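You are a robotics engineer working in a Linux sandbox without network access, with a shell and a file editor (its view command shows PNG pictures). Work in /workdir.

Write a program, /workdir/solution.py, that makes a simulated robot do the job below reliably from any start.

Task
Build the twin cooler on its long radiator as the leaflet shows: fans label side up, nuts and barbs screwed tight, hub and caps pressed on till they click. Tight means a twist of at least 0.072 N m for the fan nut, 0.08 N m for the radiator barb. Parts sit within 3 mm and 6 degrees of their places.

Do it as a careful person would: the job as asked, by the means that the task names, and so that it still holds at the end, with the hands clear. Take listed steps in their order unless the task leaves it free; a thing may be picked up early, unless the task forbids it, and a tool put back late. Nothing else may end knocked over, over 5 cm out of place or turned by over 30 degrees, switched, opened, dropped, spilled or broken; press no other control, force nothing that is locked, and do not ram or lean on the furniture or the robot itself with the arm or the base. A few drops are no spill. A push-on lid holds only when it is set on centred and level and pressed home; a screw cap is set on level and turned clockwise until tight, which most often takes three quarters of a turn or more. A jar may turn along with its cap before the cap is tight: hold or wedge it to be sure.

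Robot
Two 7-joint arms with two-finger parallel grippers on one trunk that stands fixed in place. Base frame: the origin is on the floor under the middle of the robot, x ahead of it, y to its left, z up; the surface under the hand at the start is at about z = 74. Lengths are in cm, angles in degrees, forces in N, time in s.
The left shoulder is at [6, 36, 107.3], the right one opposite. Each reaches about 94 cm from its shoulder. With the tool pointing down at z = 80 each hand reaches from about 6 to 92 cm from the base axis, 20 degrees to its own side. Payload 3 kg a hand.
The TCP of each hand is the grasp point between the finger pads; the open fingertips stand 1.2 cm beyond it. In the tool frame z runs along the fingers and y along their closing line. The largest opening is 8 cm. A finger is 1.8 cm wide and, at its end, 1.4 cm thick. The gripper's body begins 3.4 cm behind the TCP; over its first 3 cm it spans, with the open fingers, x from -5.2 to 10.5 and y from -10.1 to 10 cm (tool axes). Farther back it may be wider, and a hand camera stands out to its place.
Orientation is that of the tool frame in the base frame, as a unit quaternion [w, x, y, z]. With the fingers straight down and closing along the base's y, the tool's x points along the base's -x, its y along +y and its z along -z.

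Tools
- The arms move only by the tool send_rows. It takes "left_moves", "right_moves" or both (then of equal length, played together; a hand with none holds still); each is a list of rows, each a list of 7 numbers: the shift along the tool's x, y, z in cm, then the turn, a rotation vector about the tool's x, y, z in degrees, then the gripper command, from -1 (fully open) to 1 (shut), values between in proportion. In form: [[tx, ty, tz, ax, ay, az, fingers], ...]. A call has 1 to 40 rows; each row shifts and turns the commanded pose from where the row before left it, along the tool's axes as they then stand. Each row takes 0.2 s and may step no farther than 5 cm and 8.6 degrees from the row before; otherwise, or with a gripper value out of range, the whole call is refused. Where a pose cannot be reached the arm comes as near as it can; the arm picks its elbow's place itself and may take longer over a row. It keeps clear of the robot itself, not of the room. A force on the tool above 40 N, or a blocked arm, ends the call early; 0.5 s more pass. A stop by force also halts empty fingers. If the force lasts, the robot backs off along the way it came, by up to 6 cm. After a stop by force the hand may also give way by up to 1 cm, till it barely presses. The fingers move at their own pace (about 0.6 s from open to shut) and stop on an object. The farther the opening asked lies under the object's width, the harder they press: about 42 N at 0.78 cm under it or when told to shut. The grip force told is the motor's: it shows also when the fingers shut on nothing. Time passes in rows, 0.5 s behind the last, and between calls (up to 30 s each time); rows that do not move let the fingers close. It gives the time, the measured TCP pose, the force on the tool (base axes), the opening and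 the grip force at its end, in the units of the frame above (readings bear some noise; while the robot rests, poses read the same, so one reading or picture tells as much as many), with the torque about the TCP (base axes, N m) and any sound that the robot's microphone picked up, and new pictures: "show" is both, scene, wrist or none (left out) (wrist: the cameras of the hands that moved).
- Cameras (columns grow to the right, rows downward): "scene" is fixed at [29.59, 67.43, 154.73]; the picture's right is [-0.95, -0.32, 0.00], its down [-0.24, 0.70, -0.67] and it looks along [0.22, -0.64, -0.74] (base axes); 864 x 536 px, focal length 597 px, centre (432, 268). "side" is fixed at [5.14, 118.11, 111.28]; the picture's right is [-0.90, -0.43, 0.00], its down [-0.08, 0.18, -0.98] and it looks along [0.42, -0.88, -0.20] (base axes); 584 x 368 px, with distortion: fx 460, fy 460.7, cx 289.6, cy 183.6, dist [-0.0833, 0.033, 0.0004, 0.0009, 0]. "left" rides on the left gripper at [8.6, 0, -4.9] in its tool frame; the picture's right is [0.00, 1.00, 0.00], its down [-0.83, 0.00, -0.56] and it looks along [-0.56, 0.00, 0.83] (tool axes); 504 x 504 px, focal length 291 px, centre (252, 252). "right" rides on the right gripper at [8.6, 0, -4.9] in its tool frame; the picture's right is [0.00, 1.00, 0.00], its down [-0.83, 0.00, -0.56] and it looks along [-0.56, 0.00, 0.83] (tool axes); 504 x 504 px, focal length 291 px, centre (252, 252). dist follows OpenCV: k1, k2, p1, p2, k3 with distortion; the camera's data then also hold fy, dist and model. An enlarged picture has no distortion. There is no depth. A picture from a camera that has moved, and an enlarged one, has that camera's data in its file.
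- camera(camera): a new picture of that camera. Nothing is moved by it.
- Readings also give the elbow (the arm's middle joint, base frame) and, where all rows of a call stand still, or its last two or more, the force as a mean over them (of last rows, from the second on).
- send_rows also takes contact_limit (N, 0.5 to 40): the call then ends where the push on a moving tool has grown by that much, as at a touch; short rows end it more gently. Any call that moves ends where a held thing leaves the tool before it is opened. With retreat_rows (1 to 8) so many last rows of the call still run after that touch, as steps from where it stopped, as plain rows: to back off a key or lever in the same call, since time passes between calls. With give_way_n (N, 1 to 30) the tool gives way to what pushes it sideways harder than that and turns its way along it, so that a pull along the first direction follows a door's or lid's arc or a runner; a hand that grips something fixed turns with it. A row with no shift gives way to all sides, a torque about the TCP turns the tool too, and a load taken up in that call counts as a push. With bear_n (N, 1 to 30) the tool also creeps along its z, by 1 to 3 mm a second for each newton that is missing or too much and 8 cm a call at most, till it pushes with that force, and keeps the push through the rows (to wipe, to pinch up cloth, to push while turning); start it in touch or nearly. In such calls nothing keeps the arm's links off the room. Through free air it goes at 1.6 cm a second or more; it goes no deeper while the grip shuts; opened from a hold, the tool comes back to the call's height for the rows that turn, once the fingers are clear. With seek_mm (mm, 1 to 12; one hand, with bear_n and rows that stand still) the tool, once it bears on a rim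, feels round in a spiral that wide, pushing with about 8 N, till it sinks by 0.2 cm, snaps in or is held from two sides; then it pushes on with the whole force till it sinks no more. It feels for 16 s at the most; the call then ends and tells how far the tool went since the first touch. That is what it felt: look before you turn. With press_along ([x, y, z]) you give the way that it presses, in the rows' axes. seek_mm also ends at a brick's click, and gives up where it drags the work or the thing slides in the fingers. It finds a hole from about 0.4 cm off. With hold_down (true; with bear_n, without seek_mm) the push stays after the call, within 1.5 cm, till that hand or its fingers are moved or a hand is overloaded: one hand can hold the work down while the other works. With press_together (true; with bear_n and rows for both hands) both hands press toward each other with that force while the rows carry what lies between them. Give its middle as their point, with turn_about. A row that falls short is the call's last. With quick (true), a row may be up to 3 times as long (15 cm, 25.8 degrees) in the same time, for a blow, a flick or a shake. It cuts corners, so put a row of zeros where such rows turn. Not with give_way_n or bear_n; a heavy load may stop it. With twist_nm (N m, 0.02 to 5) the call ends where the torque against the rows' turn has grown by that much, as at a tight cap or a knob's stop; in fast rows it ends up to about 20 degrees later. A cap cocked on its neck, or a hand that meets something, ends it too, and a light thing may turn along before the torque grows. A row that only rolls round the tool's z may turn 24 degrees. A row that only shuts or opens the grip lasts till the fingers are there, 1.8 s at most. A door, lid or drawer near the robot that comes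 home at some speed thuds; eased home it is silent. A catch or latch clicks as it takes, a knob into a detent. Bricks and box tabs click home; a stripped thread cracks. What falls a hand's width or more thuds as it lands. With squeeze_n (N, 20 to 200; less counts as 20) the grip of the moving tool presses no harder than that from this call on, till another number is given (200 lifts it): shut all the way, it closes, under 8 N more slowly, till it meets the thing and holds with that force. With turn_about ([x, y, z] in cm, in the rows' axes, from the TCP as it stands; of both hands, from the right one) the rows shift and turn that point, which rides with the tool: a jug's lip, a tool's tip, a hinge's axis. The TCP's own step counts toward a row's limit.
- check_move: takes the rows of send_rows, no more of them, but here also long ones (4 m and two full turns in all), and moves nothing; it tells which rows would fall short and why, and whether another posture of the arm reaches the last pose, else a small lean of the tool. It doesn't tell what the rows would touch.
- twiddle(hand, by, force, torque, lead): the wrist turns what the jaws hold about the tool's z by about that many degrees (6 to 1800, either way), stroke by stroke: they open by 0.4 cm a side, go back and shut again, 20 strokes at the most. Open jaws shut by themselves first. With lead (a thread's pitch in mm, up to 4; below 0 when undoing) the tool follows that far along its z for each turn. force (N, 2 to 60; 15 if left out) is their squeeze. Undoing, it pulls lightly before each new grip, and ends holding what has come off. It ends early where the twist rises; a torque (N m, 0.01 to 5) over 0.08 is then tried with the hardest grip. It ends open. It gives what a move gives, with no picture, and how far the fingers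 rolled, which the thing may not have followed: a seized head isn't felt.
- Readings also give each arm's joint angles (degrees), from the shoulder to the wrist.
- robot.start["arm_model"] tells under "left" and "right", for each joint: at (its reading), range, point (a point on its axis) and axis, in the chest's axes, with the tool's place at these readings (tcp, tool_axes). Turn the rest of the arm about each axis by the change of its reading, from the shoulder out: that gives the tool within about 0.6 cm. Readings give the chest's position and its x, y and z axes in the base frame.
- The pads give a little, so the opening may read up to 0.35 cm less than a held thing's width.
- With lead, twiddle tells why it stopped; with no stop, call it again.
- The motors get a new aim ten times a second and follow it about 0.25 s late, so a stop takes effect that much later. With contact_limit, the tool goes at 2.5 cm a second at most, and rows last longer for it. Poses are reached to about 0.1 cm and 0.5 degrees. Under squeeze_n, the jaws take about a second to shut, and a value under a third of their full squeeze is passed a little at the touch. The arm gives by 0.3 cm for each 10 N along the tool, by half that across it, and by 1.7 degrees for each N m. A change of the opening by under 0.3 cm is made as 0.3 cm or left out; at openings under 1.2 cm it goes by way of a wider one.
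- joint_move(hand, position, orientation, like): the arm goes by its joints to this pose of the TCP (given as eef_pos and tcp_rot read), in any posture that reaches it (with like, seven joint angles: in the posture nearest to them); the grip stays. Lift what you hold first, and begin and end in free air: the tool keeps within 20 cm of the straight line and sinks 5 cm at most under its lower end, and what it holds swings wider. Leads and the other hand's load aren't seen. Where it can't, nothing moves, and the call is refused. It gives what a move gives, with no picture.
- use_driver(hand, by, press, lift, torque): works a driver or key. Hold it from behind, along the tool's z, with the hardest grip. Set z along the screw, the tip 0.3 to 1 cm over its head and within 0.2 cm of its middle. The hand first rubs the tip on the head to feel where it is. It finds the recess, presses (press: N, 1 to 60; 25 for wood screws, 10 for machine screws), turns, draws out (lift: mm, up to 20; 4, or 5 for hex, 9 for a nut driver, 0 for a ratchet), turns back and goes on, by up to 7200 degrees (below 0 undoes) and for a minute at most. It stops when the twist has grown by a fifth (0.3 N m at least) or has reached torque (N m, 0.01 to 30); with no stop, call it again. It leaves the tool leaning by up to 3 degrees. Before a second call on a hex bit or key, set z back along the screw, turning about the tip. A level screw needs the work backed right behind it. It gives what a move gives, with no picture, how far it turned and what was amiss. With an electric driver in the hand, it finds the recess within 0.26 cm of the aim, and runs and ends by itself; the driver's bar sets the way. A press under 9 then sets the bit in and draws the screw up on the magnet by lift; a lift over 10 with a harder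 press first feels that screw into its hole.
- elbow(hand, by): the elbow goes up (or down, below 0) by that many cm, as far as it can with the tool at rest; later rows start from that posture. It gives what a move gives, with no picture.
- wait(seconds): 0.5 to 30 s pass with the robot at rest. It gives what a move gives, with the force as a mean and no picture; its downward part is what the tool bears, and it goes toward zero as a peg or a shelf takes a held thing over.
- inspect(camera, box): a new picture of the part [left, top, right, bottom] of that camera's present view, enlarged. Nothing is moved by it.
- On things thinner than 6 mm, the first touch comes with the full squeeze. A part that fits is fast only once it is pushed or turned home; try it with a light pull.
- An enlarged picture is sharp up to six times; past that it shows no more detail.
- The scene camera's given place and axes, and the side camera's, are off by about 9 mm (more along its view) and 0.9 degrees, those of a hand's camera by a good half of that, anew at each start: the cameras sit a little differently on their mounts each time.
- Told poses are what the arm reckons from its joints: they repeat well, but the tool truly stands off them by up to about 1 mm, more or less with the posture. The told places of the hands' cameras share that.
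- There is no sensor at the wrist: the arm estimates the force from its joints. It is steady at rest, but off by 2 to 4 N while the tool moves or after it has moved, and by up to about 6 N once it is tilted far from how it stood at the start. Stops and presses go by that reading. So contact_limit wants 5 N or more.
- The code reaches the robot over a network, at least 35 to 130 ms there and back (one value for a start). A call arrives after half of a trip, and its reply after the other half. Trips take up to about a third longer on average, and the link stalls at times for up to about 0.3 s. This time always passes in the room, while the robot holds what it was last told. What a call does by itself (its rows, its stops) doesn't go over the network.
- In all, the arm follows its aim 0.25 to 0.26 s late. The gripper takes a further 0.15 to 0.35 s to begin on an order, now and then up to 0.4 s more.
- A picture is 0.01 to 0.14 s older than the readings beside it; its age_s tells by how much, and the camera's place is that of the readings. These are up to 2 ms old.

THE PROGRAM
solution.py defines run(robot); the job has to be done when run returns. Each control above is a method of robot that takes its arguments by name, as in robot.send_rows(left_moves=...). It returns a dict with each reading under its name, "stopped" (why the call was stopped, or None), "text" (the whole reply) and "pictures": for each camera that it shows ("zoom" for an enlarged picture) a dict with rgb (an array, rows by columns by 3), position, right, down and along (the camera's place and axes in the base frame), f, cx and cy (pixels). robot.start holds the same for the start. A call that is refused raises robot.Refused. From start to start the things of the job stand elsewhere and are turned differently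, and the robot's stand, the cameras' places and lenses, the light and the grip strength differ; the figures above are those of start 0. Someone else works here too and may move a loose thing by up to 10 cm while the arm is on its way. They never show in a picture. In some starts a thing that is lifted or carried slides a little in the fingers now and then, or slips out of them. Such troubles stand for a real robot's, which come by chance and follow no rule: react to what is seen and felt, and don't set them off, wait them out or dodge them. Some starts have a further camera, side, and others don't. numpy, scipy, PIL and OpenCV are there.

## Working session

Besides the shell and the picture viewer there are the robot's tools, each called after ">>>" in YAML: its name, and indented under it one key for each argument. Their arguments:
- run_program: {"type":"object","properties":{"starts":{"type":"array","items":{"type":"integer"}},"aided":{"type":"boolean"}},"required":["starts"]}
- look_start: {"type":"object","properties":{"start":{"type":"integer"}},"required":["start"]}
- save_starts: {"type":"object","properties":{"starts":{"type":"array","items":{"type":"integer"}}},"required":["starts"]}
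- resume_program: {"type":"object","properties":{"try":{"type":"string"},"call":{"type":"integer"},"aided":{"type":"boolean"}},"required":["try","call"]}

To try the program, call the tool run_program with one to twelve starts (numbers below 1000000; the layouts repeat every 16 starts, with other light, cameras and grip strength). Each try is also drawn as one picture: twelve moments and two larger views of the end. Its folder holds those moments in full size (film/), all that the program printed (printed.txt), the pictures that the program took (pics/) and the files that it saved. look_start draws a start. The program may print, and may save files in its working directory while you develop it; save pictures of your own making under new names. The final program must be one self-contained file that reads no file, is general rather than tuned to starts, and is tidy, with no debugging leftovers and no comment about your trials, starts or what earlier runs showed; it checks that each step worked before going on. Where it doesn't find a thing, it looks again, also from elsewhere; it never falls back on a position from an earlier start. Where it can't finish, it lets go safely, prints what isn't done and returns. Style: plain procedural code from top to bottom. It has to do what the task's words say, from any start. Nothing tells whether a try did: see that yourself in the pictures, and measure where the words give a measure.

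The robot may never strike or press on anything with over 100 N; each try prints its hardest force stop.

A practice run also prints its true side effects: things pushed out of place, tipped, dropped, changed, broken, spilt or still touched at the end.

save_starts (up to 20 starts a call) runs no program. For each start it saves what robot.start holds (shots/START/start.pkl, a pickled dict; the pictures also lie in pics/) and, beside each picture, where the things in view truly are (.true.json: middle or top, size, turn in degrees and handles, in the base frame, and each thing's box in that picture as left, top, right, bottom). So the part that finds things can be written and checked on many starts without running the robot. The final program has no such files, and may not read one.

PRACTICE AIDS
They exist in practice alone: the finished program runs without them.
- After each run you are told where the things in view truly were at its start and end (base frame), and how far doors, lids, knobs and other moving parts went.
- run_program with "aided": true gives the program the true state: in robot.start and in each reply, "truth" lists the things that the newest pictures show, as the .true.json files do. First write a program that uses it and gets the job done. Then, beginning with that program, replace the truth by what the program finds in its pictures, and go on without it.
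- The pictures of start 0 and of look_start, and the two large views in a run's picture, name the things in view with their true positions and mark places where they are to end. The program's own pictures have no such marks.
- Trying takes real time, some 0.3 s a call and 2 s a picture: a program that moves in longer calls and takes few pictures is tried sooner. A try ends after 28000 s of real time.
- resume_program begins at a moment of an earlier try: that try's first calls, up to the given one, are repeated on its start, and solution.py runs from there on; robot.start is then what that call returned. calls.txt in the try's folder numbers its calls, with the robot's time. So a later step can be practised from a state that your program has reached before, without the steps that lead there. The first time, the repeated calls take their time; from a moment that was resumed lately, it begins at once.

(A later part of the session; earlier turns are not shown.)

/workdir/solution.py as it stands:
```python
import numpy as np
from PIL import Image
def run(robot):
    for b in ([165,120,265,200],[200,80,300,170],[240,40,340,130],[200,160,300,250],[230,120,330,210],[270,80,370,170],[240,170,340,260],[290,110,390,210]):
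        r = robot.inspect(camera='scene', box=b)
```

View /workdir/pics/ov0.png

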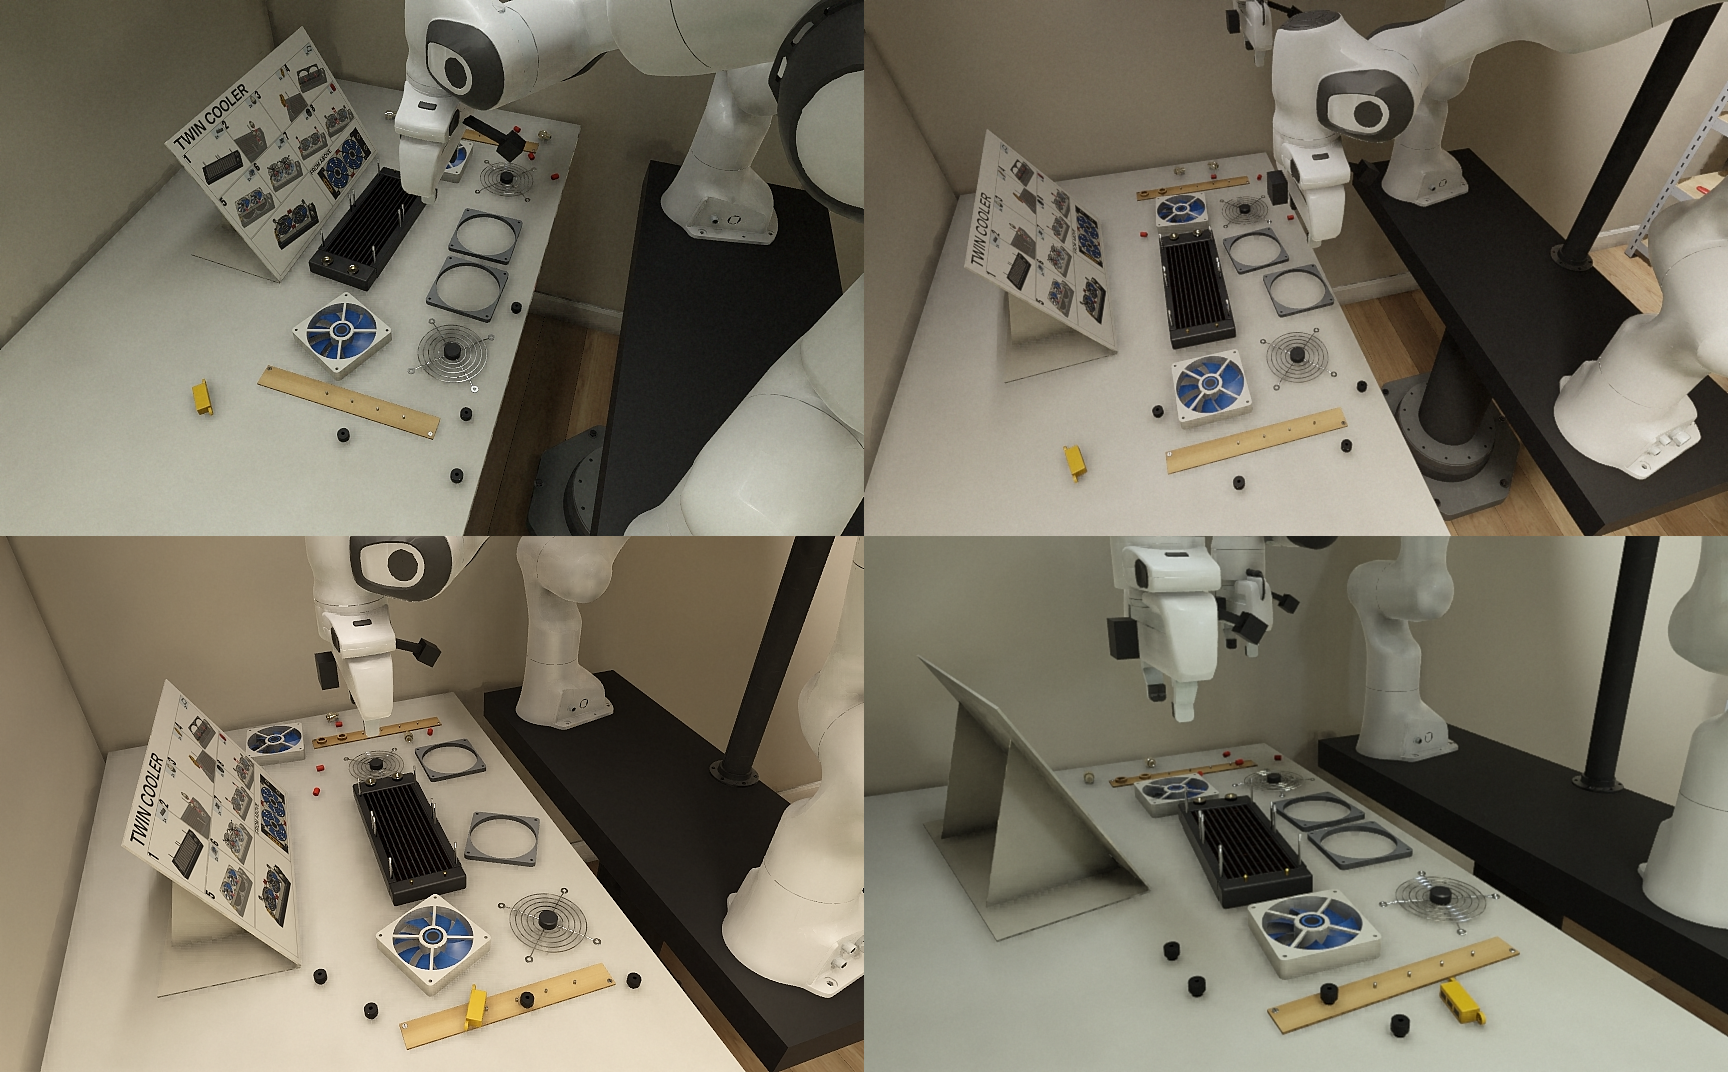

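View /workdir/pics/ov1.png

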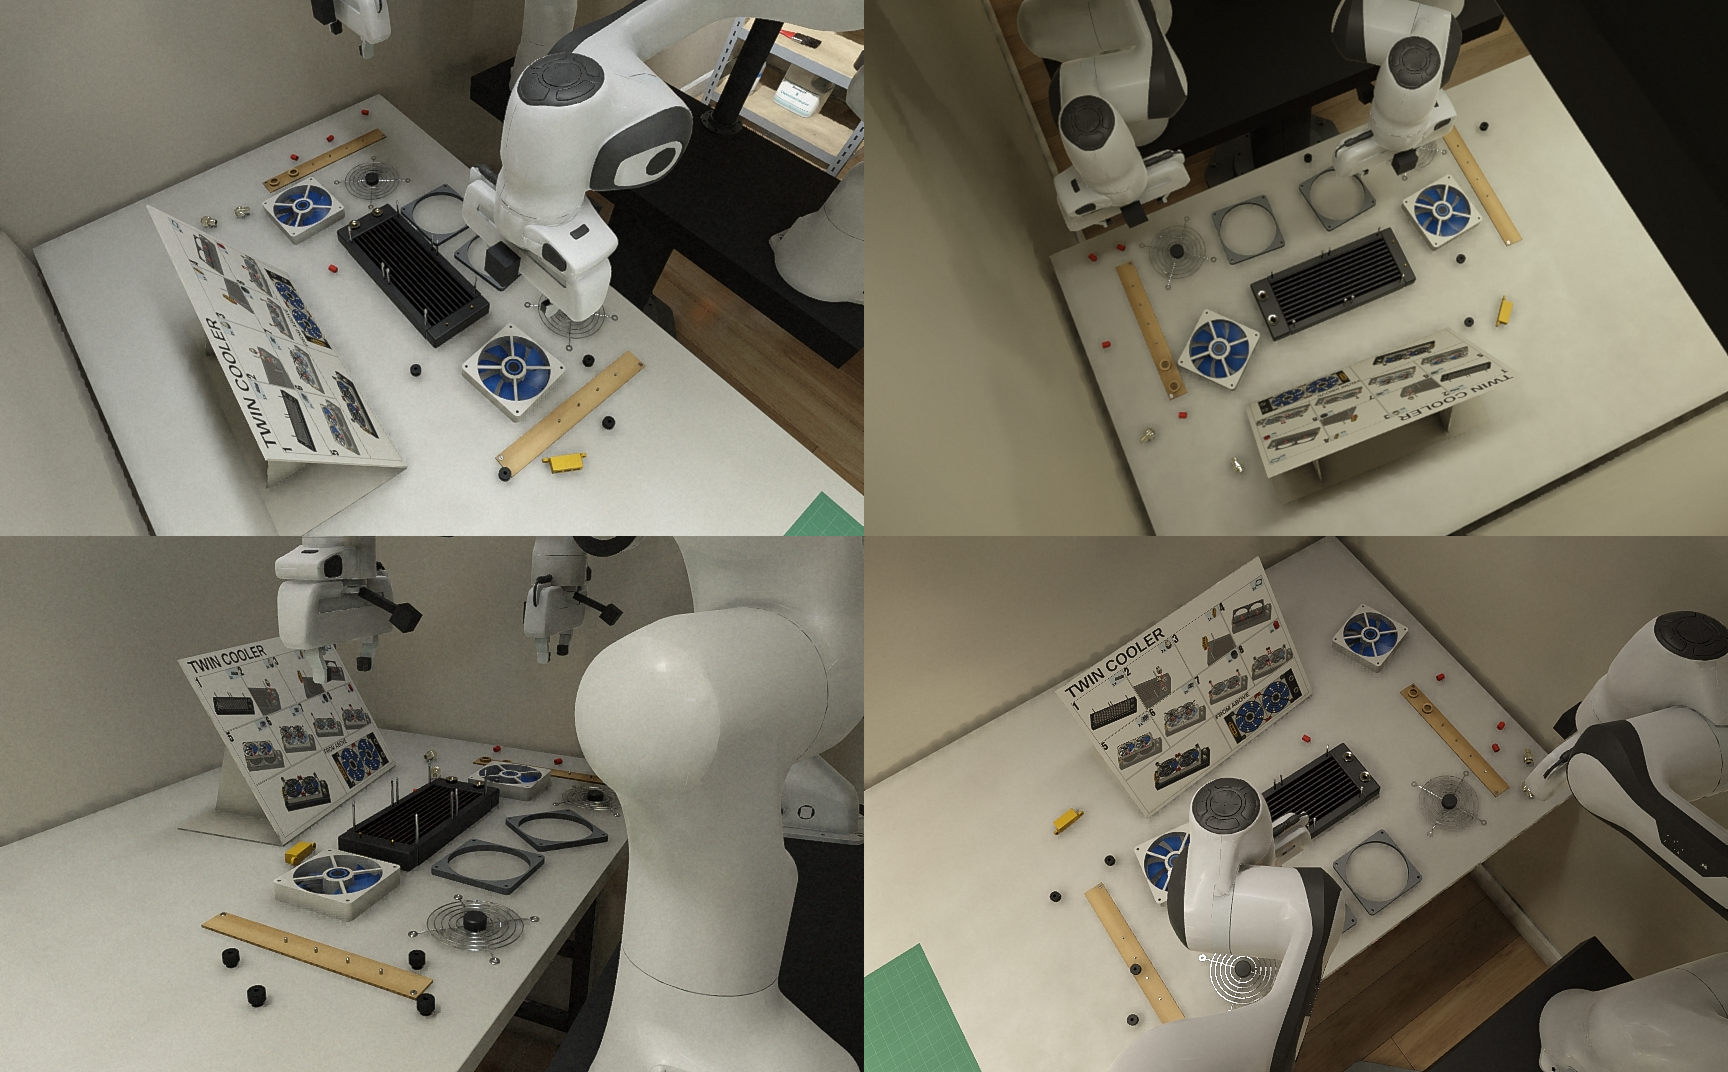

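View /workdir/pics/ov2.png

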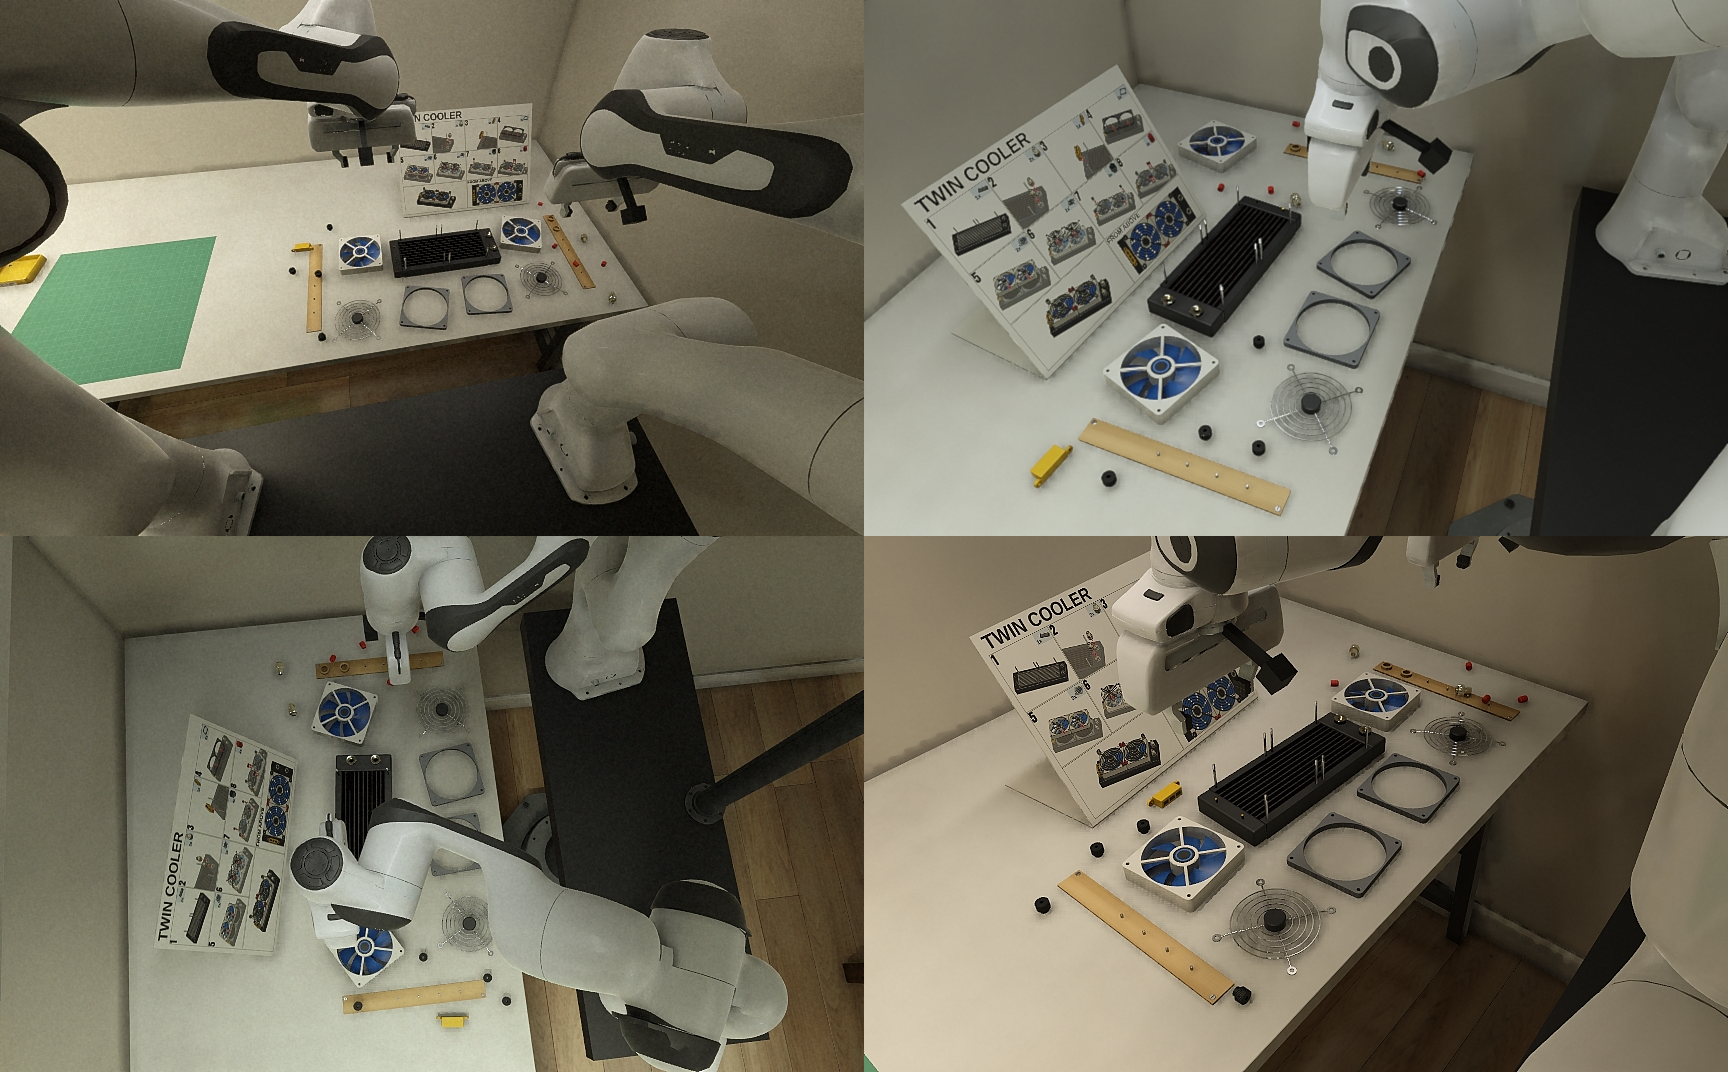

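View /workdir/pics/ov3.png

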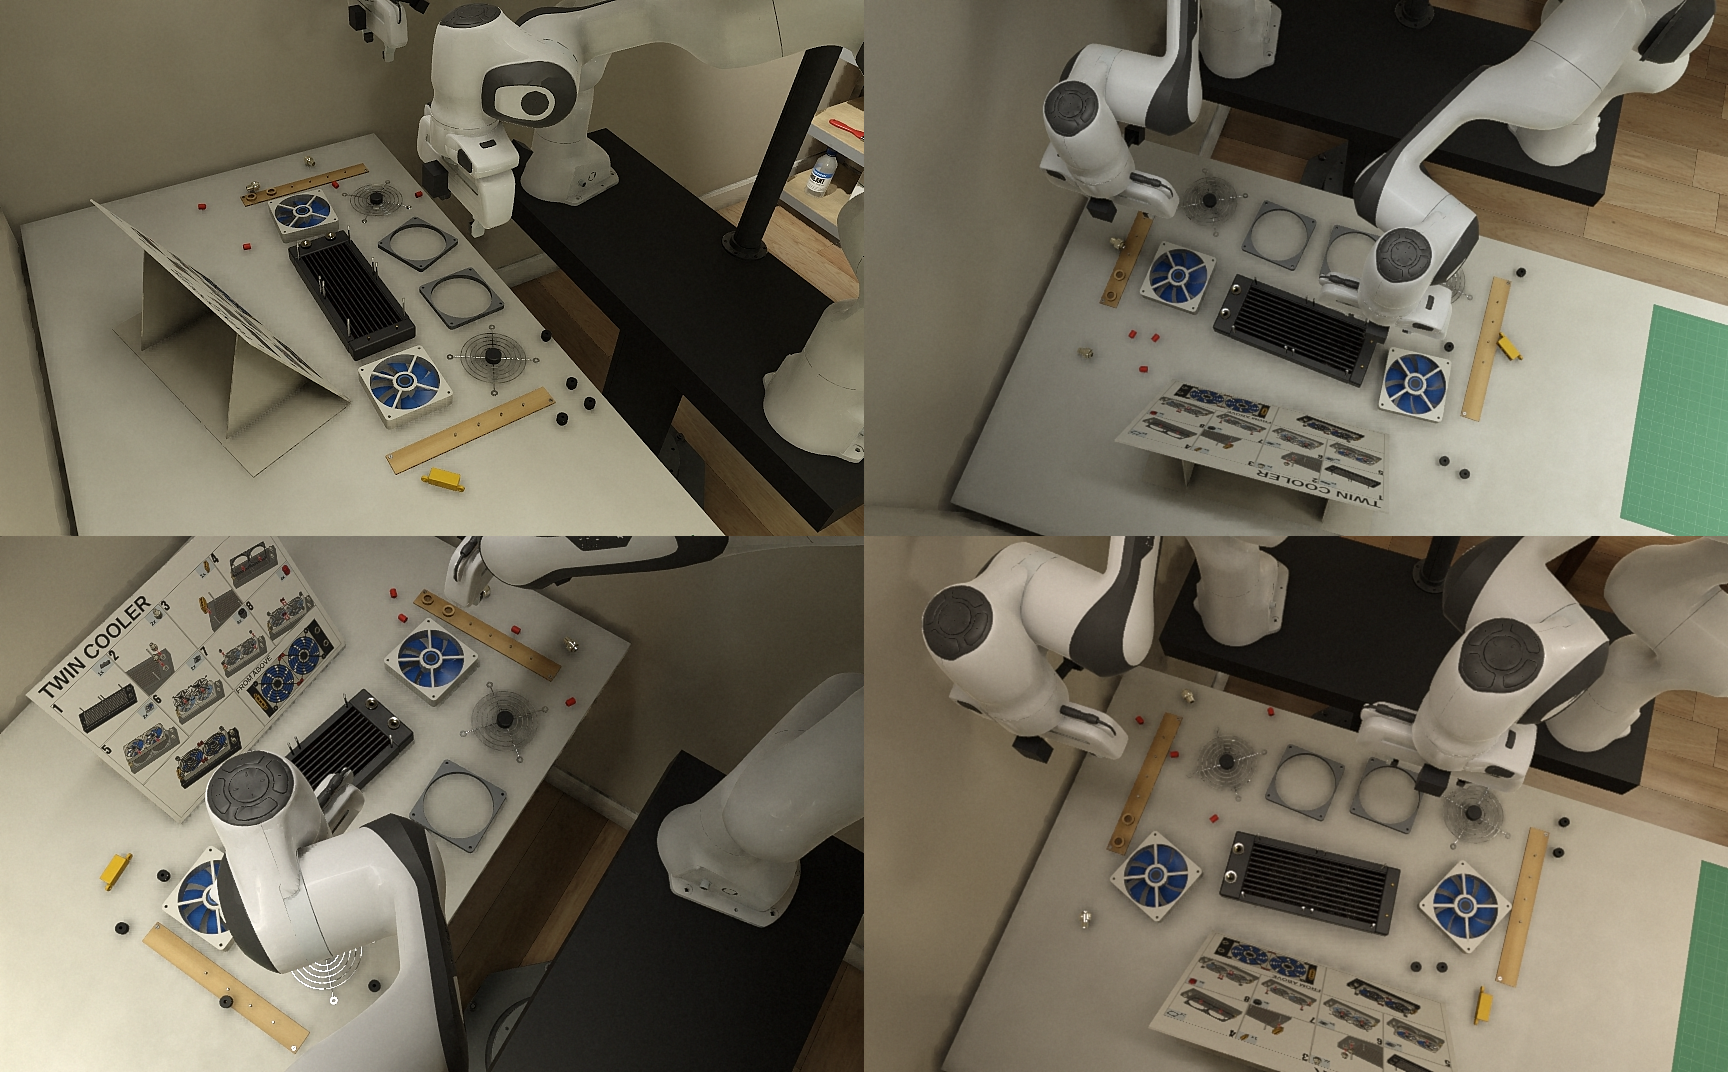

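```bash
cd /workdir; python3 - <<'EOF'
import json, numpy as np, cv2
from PIL import Image
# rectify the leaflet from the zooms
def cam(p):
    j=json.load(open(p+'.json')); j['rgb']=np.array(Image.open(p+'.png').convert('RGB')); return j
base=cam('runs/003_start0/pics/000_scene')
z1=cam('runs/002_start0/pics/001_zoom')
cor=np.float32([[204,244],[476,12],[628,268],[431,520]])
n=(cor-[z1['cx'],z1['cy']])/z1['f']
W,H=1800,1500
out=np.zeros((H,W,3)); wt=np.zeros((H,W,1))
for i in range(1,9):
    z=cam(f'runs/003_start0/pics/{i:03d}_zoom')
    px=(n*z['f']+[z['cx'],z['cy']]).astype(np.float32)
    M=cv2.getPerspectiveTransform(px,np.float32([[0,0],[W,0],[W,H],[0,H]]))
    out+=cv2.warpPerspective(z['rgb'].astype(np.float32),M,(W,H)); wt+=cv2.warpPerspective(np.ones(z['rgb'].shape[:2],np.float32),M,(W,H))[...,None]
im=np.clip(out/np.maximum(wt,1e-3)*1.5,0,255).astype(np.uint8)
Image.fromarray(im).save('pics/leaflet.png')
EOF
```

```text
(no output)
```

View /workdir/pics/leaflet.png

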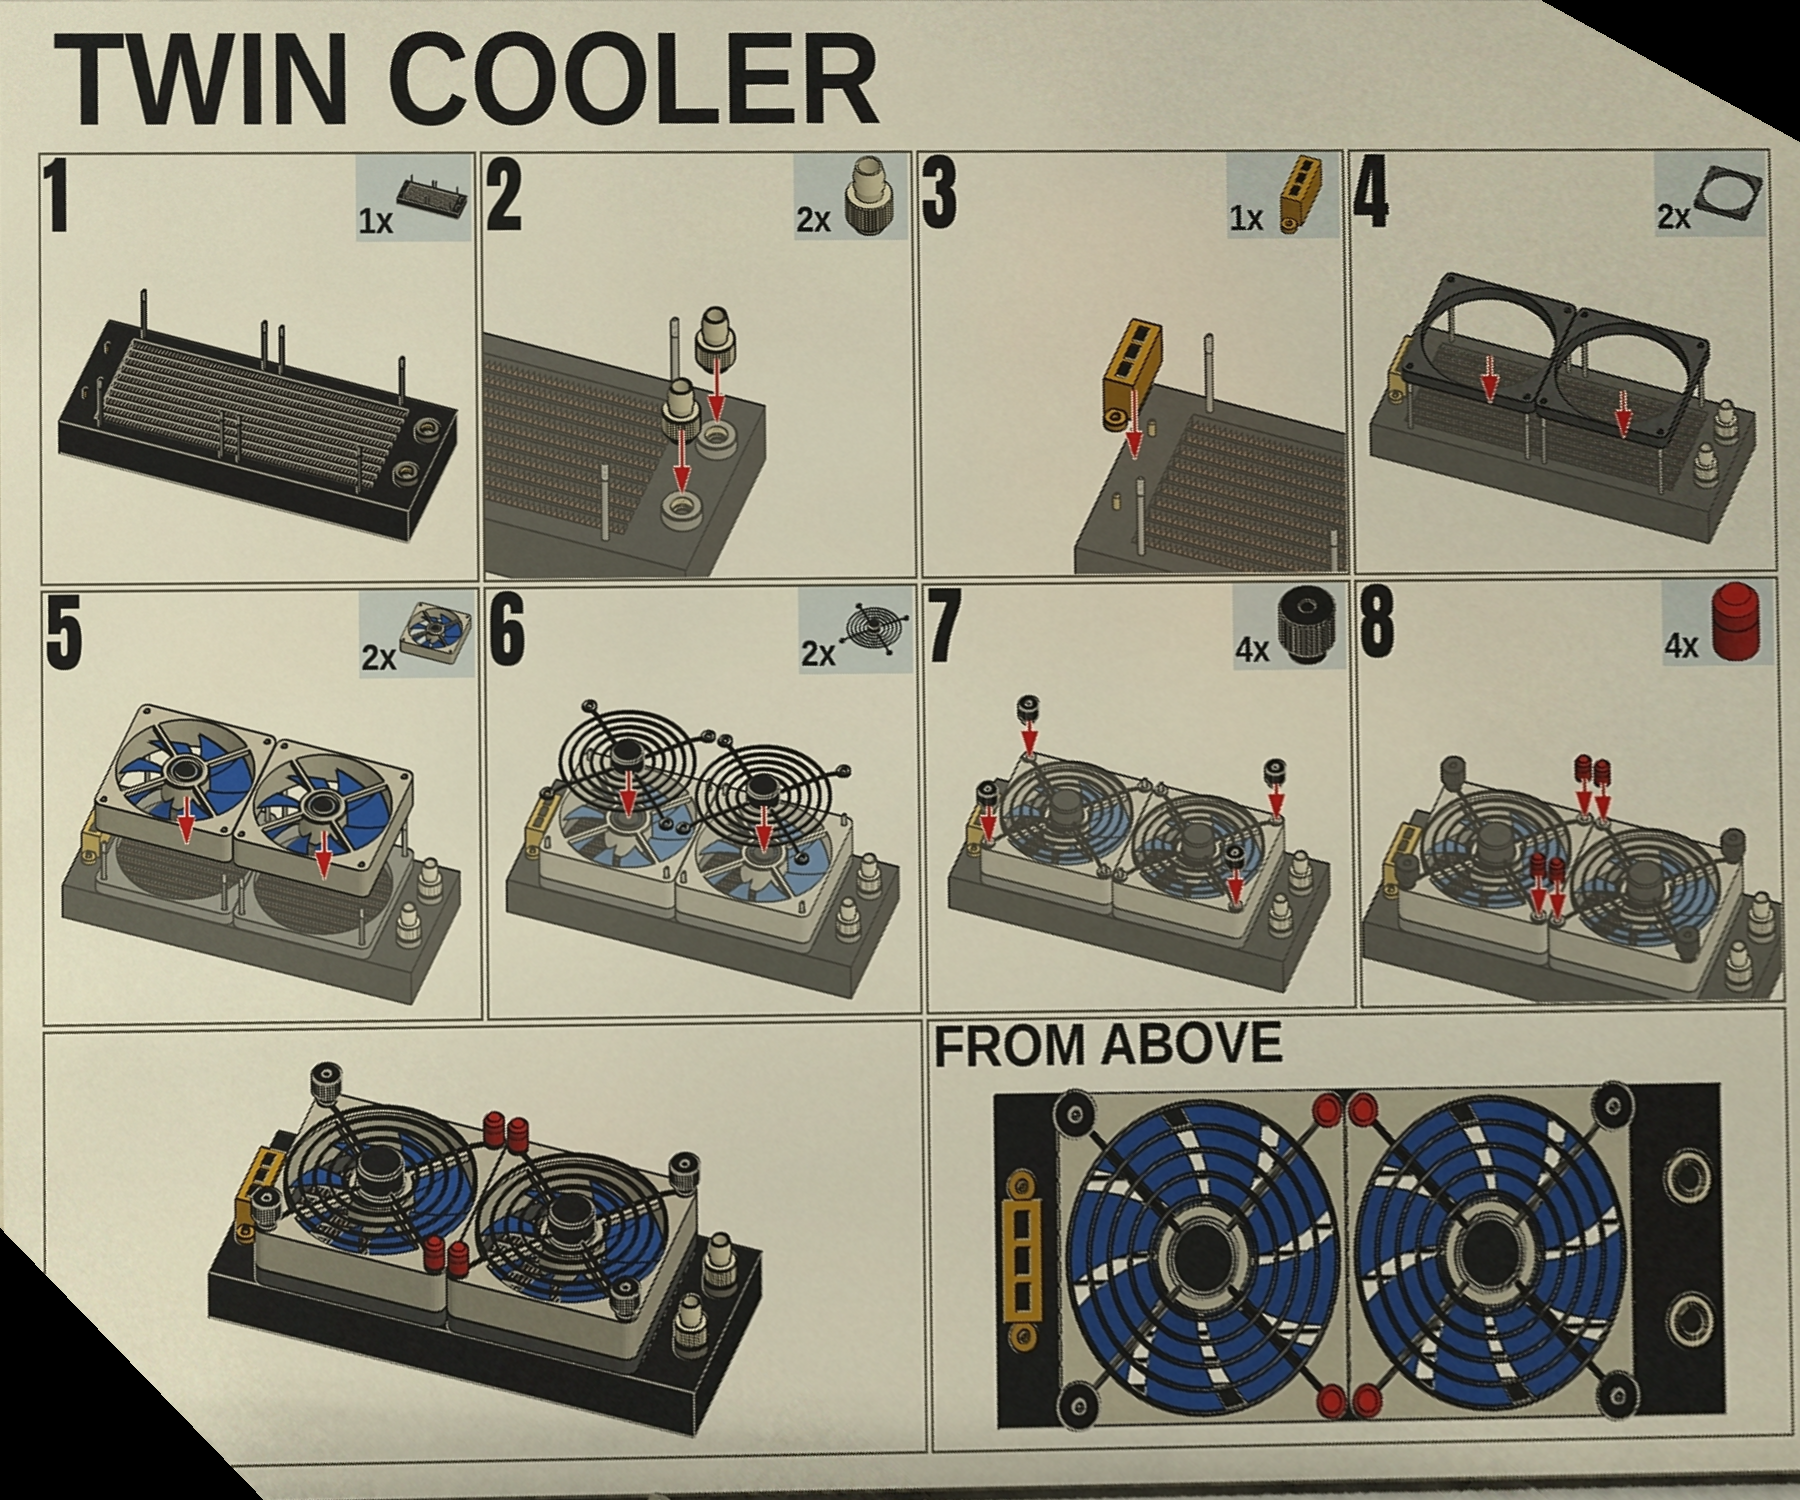

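```bash
cd /workdir; mkdir -p dev; cat > dev/base0.py <<'EOF'
import time, pickle
import numpy as np
from scipy.spatial.transform import Rotation as Rot
np.set_printoptions(precision=3, suppress=True, linewidth=160)
S = {}
def call(name, **a):
    t=time.time()
    r = getattr(S['robot'], name)(**a)
    if 'left_eef_pos' in r: S['r'] = r
    S['dt']=time.time()-t
    return r
def pose(h):
    q = S['r'][h+'_tcp_rot']
    return np.array(S['r'][h+'_eef_pos']), Rot.from_quat([q[1],q[2],q[3],q[0]]).as_matrix()
def down(yaw=0, tilt=0):
    return Rot.from_euler('z', yaw, degrees=True).as_matrix() @ np.diag([-1.,1,-1]) @ Rot.from_euler('y', tilt, degrees=True).as_matrix()
def rows_to(p0,R0,p1,R1,g,step=4.5,turn=8):
    w = Rot.from_matrix(R0.T@R1).as_rotvec()
    n = max(1,int(np.ceil(max(np.linalg.norm(p1-p0)/step, np.degrees(np.linalg.norm(w))/turn))))
    out=[]
    for i in range(n):
        R = R0@Rot.from_rotvec(w*i/n).as_matrix()
        out.append([*map(float,R.T@(p1-p0)/n), *map(float,np.degrees(w)/n), g])
    return out
def go(h,p,R,g=-1,step=4.5,**k):
    p0,R0=pose(h)
    rows=rows_to(p0,R0,np.array(p,float),R,g,step)
    while rows:
        r=call('send_rows', **{h+'_moves':rows[:40]}, **k); rows=rows[40:]
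        if r['stopped']: print('stopped',r['stopped']); break
    return r
def err(h,p,R):
    p0,R0=pose(h)
    return p0-p, np.degrees(Rot.from_matrix(R0@R.T).as_rotvec())
EOF
cat dev/base0.py > solution.py; cat >> solution.py <<'EOF'
def run(robot):
    S['robot']=robot; S['r']=robot.start
    p=np.array([45,35,105.]); R=down(26)
    r=go('left',p,R); print(r['text']); print(r.keys()); print(err('left',p,R), S['dt'])
    for i in range(3):
        r=go('left',p,R); print(err('left',p,R), S['dt'], r['time'])
    r=call('send_rows',left_moves=[[0,0,0,0,0,0,-1]]*3); print(err('left',p,R), S['dt'], r['time'])
    for i in range(4):
        r=call('send_rows',left_moves=[[0.02,0,0,0,0,0.1,-1]]); print(err('left',p,R), S['dt'], r['time'])
    r=go('left',p,R,1); r=go('left',p,R,1); print(r['left_width'], r['left_gripper_force'])
    r=call('camera',camera='side'); print(S['dt'], r.keys())
    c=r['pictures']['side']; d=p+[0,0,8]-c['position']; u=c['cx']+c['f']*(d@c['right'])/(d@c['along']); v=c['cy']+c['f']*(d@c['down'])/(d@c['along'])
    r=call('inspect',camera='side',box=[int(u-100),int(v-65),int(u+100),int(v+65)]); print(S['dt'], pose('left'))
    r=call('camera',camera='left'); print(S['dt'])
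    r=call('inspect',camera='left',box=[172,320,332,480]); print(S['dt'])
    R=down(-64); go('left',p,R,0); go('left',p,R,0)
    r=call('inspect',camera='side',box=[int(u-100),int(v-65),int(u+100),int(v+65)]); print(S['dt'], pose('left'))
    r=call('inspect',camera='left',box=[102,300,252,450]); print(S['dt'])
    r=call('check_move',left_moves=[[0,-60,0,0,0,0,0],[0,-30,0,0,0,0,0]]); print(r)
    r=call('check_move',left_moves=[[0,0,0,0,0,-170,0],[0,0,0,0,0,-170,0]]); print(r)
EOF
```

```text
(no output)
```

>>> run_program:
  starts: [0]

```text
start 0: the program ran to its end; ended at 16 s after 21 calls; force stops 0; side effects: none; picture: runs/004_start0/film.png
truly, at the start (base frame, cm): long radiator middle [65.5, -8.8, 77.7], turned 85.0 degrees; fan shroud middle [44.3, 0.3, 74.5], turned -93.0 degrees; radiator fan middle [60.9, 17.4, 75.2], turned -116.0 degrees; finger guard middle [42.8, 14.4, 74.7], turned -90.0 degrees; fan shroud middle [44.7, -13.7, 74.5], turned -91.0 degrees; radiator fan middle [60.3, -33.3, 75.2], turned -90.0 degrees; finger guard middle [45.0, -31.9, 74.7], turned -85.0 degrees; radiator barb middle [76.8, -45.9, 75.0], turned -64.0 degrees; radiator barb middle [40.3, -49.4, 75.0], turned 165.0 degrees; fan hub middle [76.3, 35.1, 74.8], turned 88.0 degrees; fan nut middle [37.5, 24.7, 74.8], turned -51.0 degrees; fan nut middle [36.0, 34.3, 74.8], turned -175.0 degrees; fan nut middle [53.4, 33.7, 74.8], turned 62.0 degrees; fan nut middle [35.0, 2.3, 74.8], turned 173.0 degrees; stud cap middle [41.5, -41.0, 74.6], turned 123.0 degrees; stud cap middle [47.0, -50.3, 74.6], turned -30.0 degrees
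truly, at the end (base frame, cm): long radiator middle [65.5, -8.8, 77.7], turned 85.0 degrees; fan shroud middle [44.3, 0.3, 74.5], turned -93.0 degrees; radiator fan middle [60.9, 17.4, 75.2], turned -116.0 degrees; finger guard middle [42.8, 14.4, 74.7], turned -90.0 degrees; fan shroud middle [44.7, -13.7, 74.5], turned -91.0 degrees; radiator fan middle [60.3, -33.3, 75.2], turned -90.0 degrees; finger guard middle [45.0, -31.9, 74.7], turned -85.0 degrees; radiator barb middle [76.8, -45.9, 75.0], turned -64.0 degrees; radiator barb middle [40.3, -49.4, 75.0], turned 165.0 degrees; fan hub middle [76.3, 35.1, 74.8], turned 88.0 degrees; fan nut middle [37.5, 24.7, 74.8], turned -51.0 degrees; fan nut middle [36.0, 34.3, 74.8], turned -175.0 degrees; fan nut middle [53.4, 33.7, 74.8], turned 62.0 degrees; fan nut middle [35.0, 2.3, 74.8], turned 173.0 degrees; stud cap middle [41.5, -41.0, 74.6], turned 123.0 degrees; stud cap middle [47.0, -50.3, 74.6], turned -30.0 degrees
3]
chest axes: [[1.0, 0.0001, -0.0001], [-0.0001, 1.0, 0.0003], [0.0001, -0.0003, 1.0]]
dict_keys(['stopped', 'text', 'time', 'left_eef_pos', 'left_tcp_rot', 'left_ft_force', 'left_wrist_torque', 'left_width', 'left_gripper_force', 'left_joint angles', 'left_elbow', 'right_eef_pos', 'right_tcp_rot', 'right_ft_force', 'right_wrist_torque', 'right_width', 'right_gripper_force', 'right_joint angles', 'right_elbow', "left joints allow a turn about the tool's z of", 'chest position', 'chest axes', 'pictures'])
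(array([0.06, 0.06, 0.05]), array([ 0.026, -0.112,  0.127])) 2.0047507286071777
(array([-0.01, -0.09, -0.05]), array([ 0.137, -0.086, -0.122])) 0.8792300224304199 2.8
(array([0.  , 0.05, 0.06]), array([0.009, 0.473, 0.015])) 1.135240077972412 3.7
(array([-0.01,  0.03, -0.06]), array([-0.309, -0.189,  0.015])) 1.0263898372650146 4.5
(array([ 0.01,  0.03, -0.01]), array([-0.309, -0.189,  0.015])) 1.353590488433838 5.7
(array([ 0.01,  0.03, -0.01]), array([-0.309, -0.189,  0.015])) 1.6976673603057861 6.5
(array([ 0.01,  0.03, -0.01]), array([-0.309, -0.189,  0.015])) 0.9842321872711182 7.2
(array([-0.09, -0.01, -0.02]), array([-0.309, -0.189, -0.595])) 0.8287556171417236 8.0
(array([-0.09,  0.  , -0.02]), array([-0.309, -0.189, -0.458])) 0.7717690467834473 8.8
0.0 32.6
1.4960992336273193 dict_keys(['stopped', 'text', 'taken', 'pictures'])
0.8642888069152832 (array([ 44.99,  35.05, 104.99]), array([[-0.899, -0.439, -0.001],
       [-0.439,  0.899,  0.004],
       [-0.001,  0.004, -1.   ]]))
0.7520627975463867
0.7614860534667969
0.9433014392852783 (array([ 45.01,  35.01, 105.02]), array([[-0.438,  0.899,  0.001],
       [ 0.899,  0.438, -0.006],
       [-0.006, -0.001, -1.   ]]))
0.7125024795532227
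{'stopped': None, 'text': "left hand would fall short: row 1, 2 (row 1: the arm would meet the robot's body; short by 1.0 cm and 0.0 degrees; another posture of the arm reaches the last pose)", 'left hand would fall short': "row 1, 2 (row 1: the arm would meet the robot's body; short by 1.0 cm and 0.0 degrees; another posture of the arm reaches the last pose)", 'pictures': {}}
{'stopped': None, 'text': 'left hand would fall short: row 2 (row 2: joint 2, 7 at its end (1 is at the shoulder); short by 0.1 cm and 102.0 degrees; another posture of the arm reaches the last pose)', 'left hand would fall short': 'row 2 (row 2: joint 2, 7 at its end (1 is at the shoulder); short by 0.1 cm and 102.0 degrees; another posture of the arm reaches the last pose)', 'pictures': {}}
```

```bash
cd /workdir; head -30 runs/004_start0/printed.txt; ls runs/004_start0/pics; python3 - <<'EOF'
from PIL import Image
import glob
fs=sorted(glob.glob('runs/004_start0/pics/*_zoom.png'))
ims=[Image.open(f) for f in fs]; print([(f,i.size) for f,i in zip(fs,ims)])
W=Image.new('RGB',(1680,1240))
W.paste(ims[0].resize((1168,736)),(0,0)); W.paste(ims[2],(0,740)); W.paste(ims[1],(1170,0)); W.paste(ims[3],(1170,510)); W.save('pics/a.png')
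EOF
```

```text
time: 2.0
left_eef_pos: [45.06, 35.06, 105.05]
left_tcp_rot: [0.001, -0.226, 0.974, 0.0]
left_ft_force: [0.0, 0.1, 1.6]
left_wrist_torque: [-0.04, -0.2, -0.19]
left_width: 8.0
left_gripper_force: 0.0
left_joint angles: [10.7, -26.7, -8.9, 148.6, -4.7, 57.8, 31.3]
left_elbow: [-0.6, 38.49, 139.2]
right_eef_pos: [43.25, -33.24, 103.91]
right_tcp_rot: [0.0, 0.0, 1.0, 0.001]
right_ft_force: [-0.2, 1.0, -0.3]
right_wrist_torque: [-0.01, -0.1, -0.07]
right_width: 8.0
right_gripper_force: 0.0
right_joint angles: [0.7, -28.9, 3.5, 152.4, 2.1, 56.5, 2.6]
right_elbow: [-2.1, -35.6, 138.89]
left joints allow a turn about the tool's z of: [280.0, -140.0]
chest position: [0.01, -0.02, 107.3]
chest axes: [[1.0, 0.0001, -0.0001], [-0.0001, 1.0, 0.0003], [0.0001, -0.0003, 1.0]]
dict_keys(['stopped', 'text', 'time', 'left_eef_pos', 'left_tcp_rot', 'left_ft_force', 'left_wrist_torque', 'left_width', 'left_gripper_force', 'left_joint angles', 'left_elbow', 'right_eef_pos', 'right_tcp_rot', 'right_ft_force', 'right_wrist_torque', 'right_width', 'right_gripper_force', 'right_joint angles', 'right_elbow', "left joints allow a turn about the tool's z of", 'chest position', 'chest axes', 'pictures'])
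(array([0.06, 0.06, 0.05]), array([ 0.026, -0.112,  0.127])) 2.0047507286071777
(array([-0.01, -0.09, -0.05]), array([ 0.137, -0.086, -0.122])) 0.8792300224304199 2.8
(array([0.  , 0.05, 0.06]), array([0.009, 0.473, 0.015])) 1.135240077972412 3.7
(array([-0.01,  0.03, -0.06]), array([-0.309, -0.189,  0.015])) 1.0263898372650146 4.5
(array([ 0.01,  0.03, -0.01]), array([-0.309, -0.189,  0.015])) 1.353590488433838 5.7
(array([ 0.01,  0.03, -0.01]), array([-0.309, -0.189,  0.015])) 1.6976673603057861 6.5
(array([ 0.01,  0.03, -0.01]), array([-0.309, -0.189,  0.015])) 0.9842321872711182 7.2
(array([-0.09, -0.01, -0.02]), array([-0.309, -0.189, -0.595])) 0.8287556171417236 8.0
(array([-0.09,  0.  , -0.02]), array([-0.309, -0.189, -0.458])) 0.7717690467834473 8.8
000_left.json
000_left.png
000_right.json
000_right.png
000_scene.json
000_scene.png
000_side.json
000_side.png
014_side.json
014_side.png
015_zoom.json
015_zoom.png
016_left.json
016_left.png
017_zoom.json
017_zoom.png
020_zoom.json
020_zoom.png
021_zoom.json
021_zoom.png
[('runs/004_start0/pics/015_zoom.png', (584, 372)), ('runs/004_start0/pics/017_zoom.png', (504, 504)), ('runs/004_start0/pics/020_zoom.png', (584, 372)), ('runs/004_start0/pics/021_zoom.png', (504, 504))]
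```

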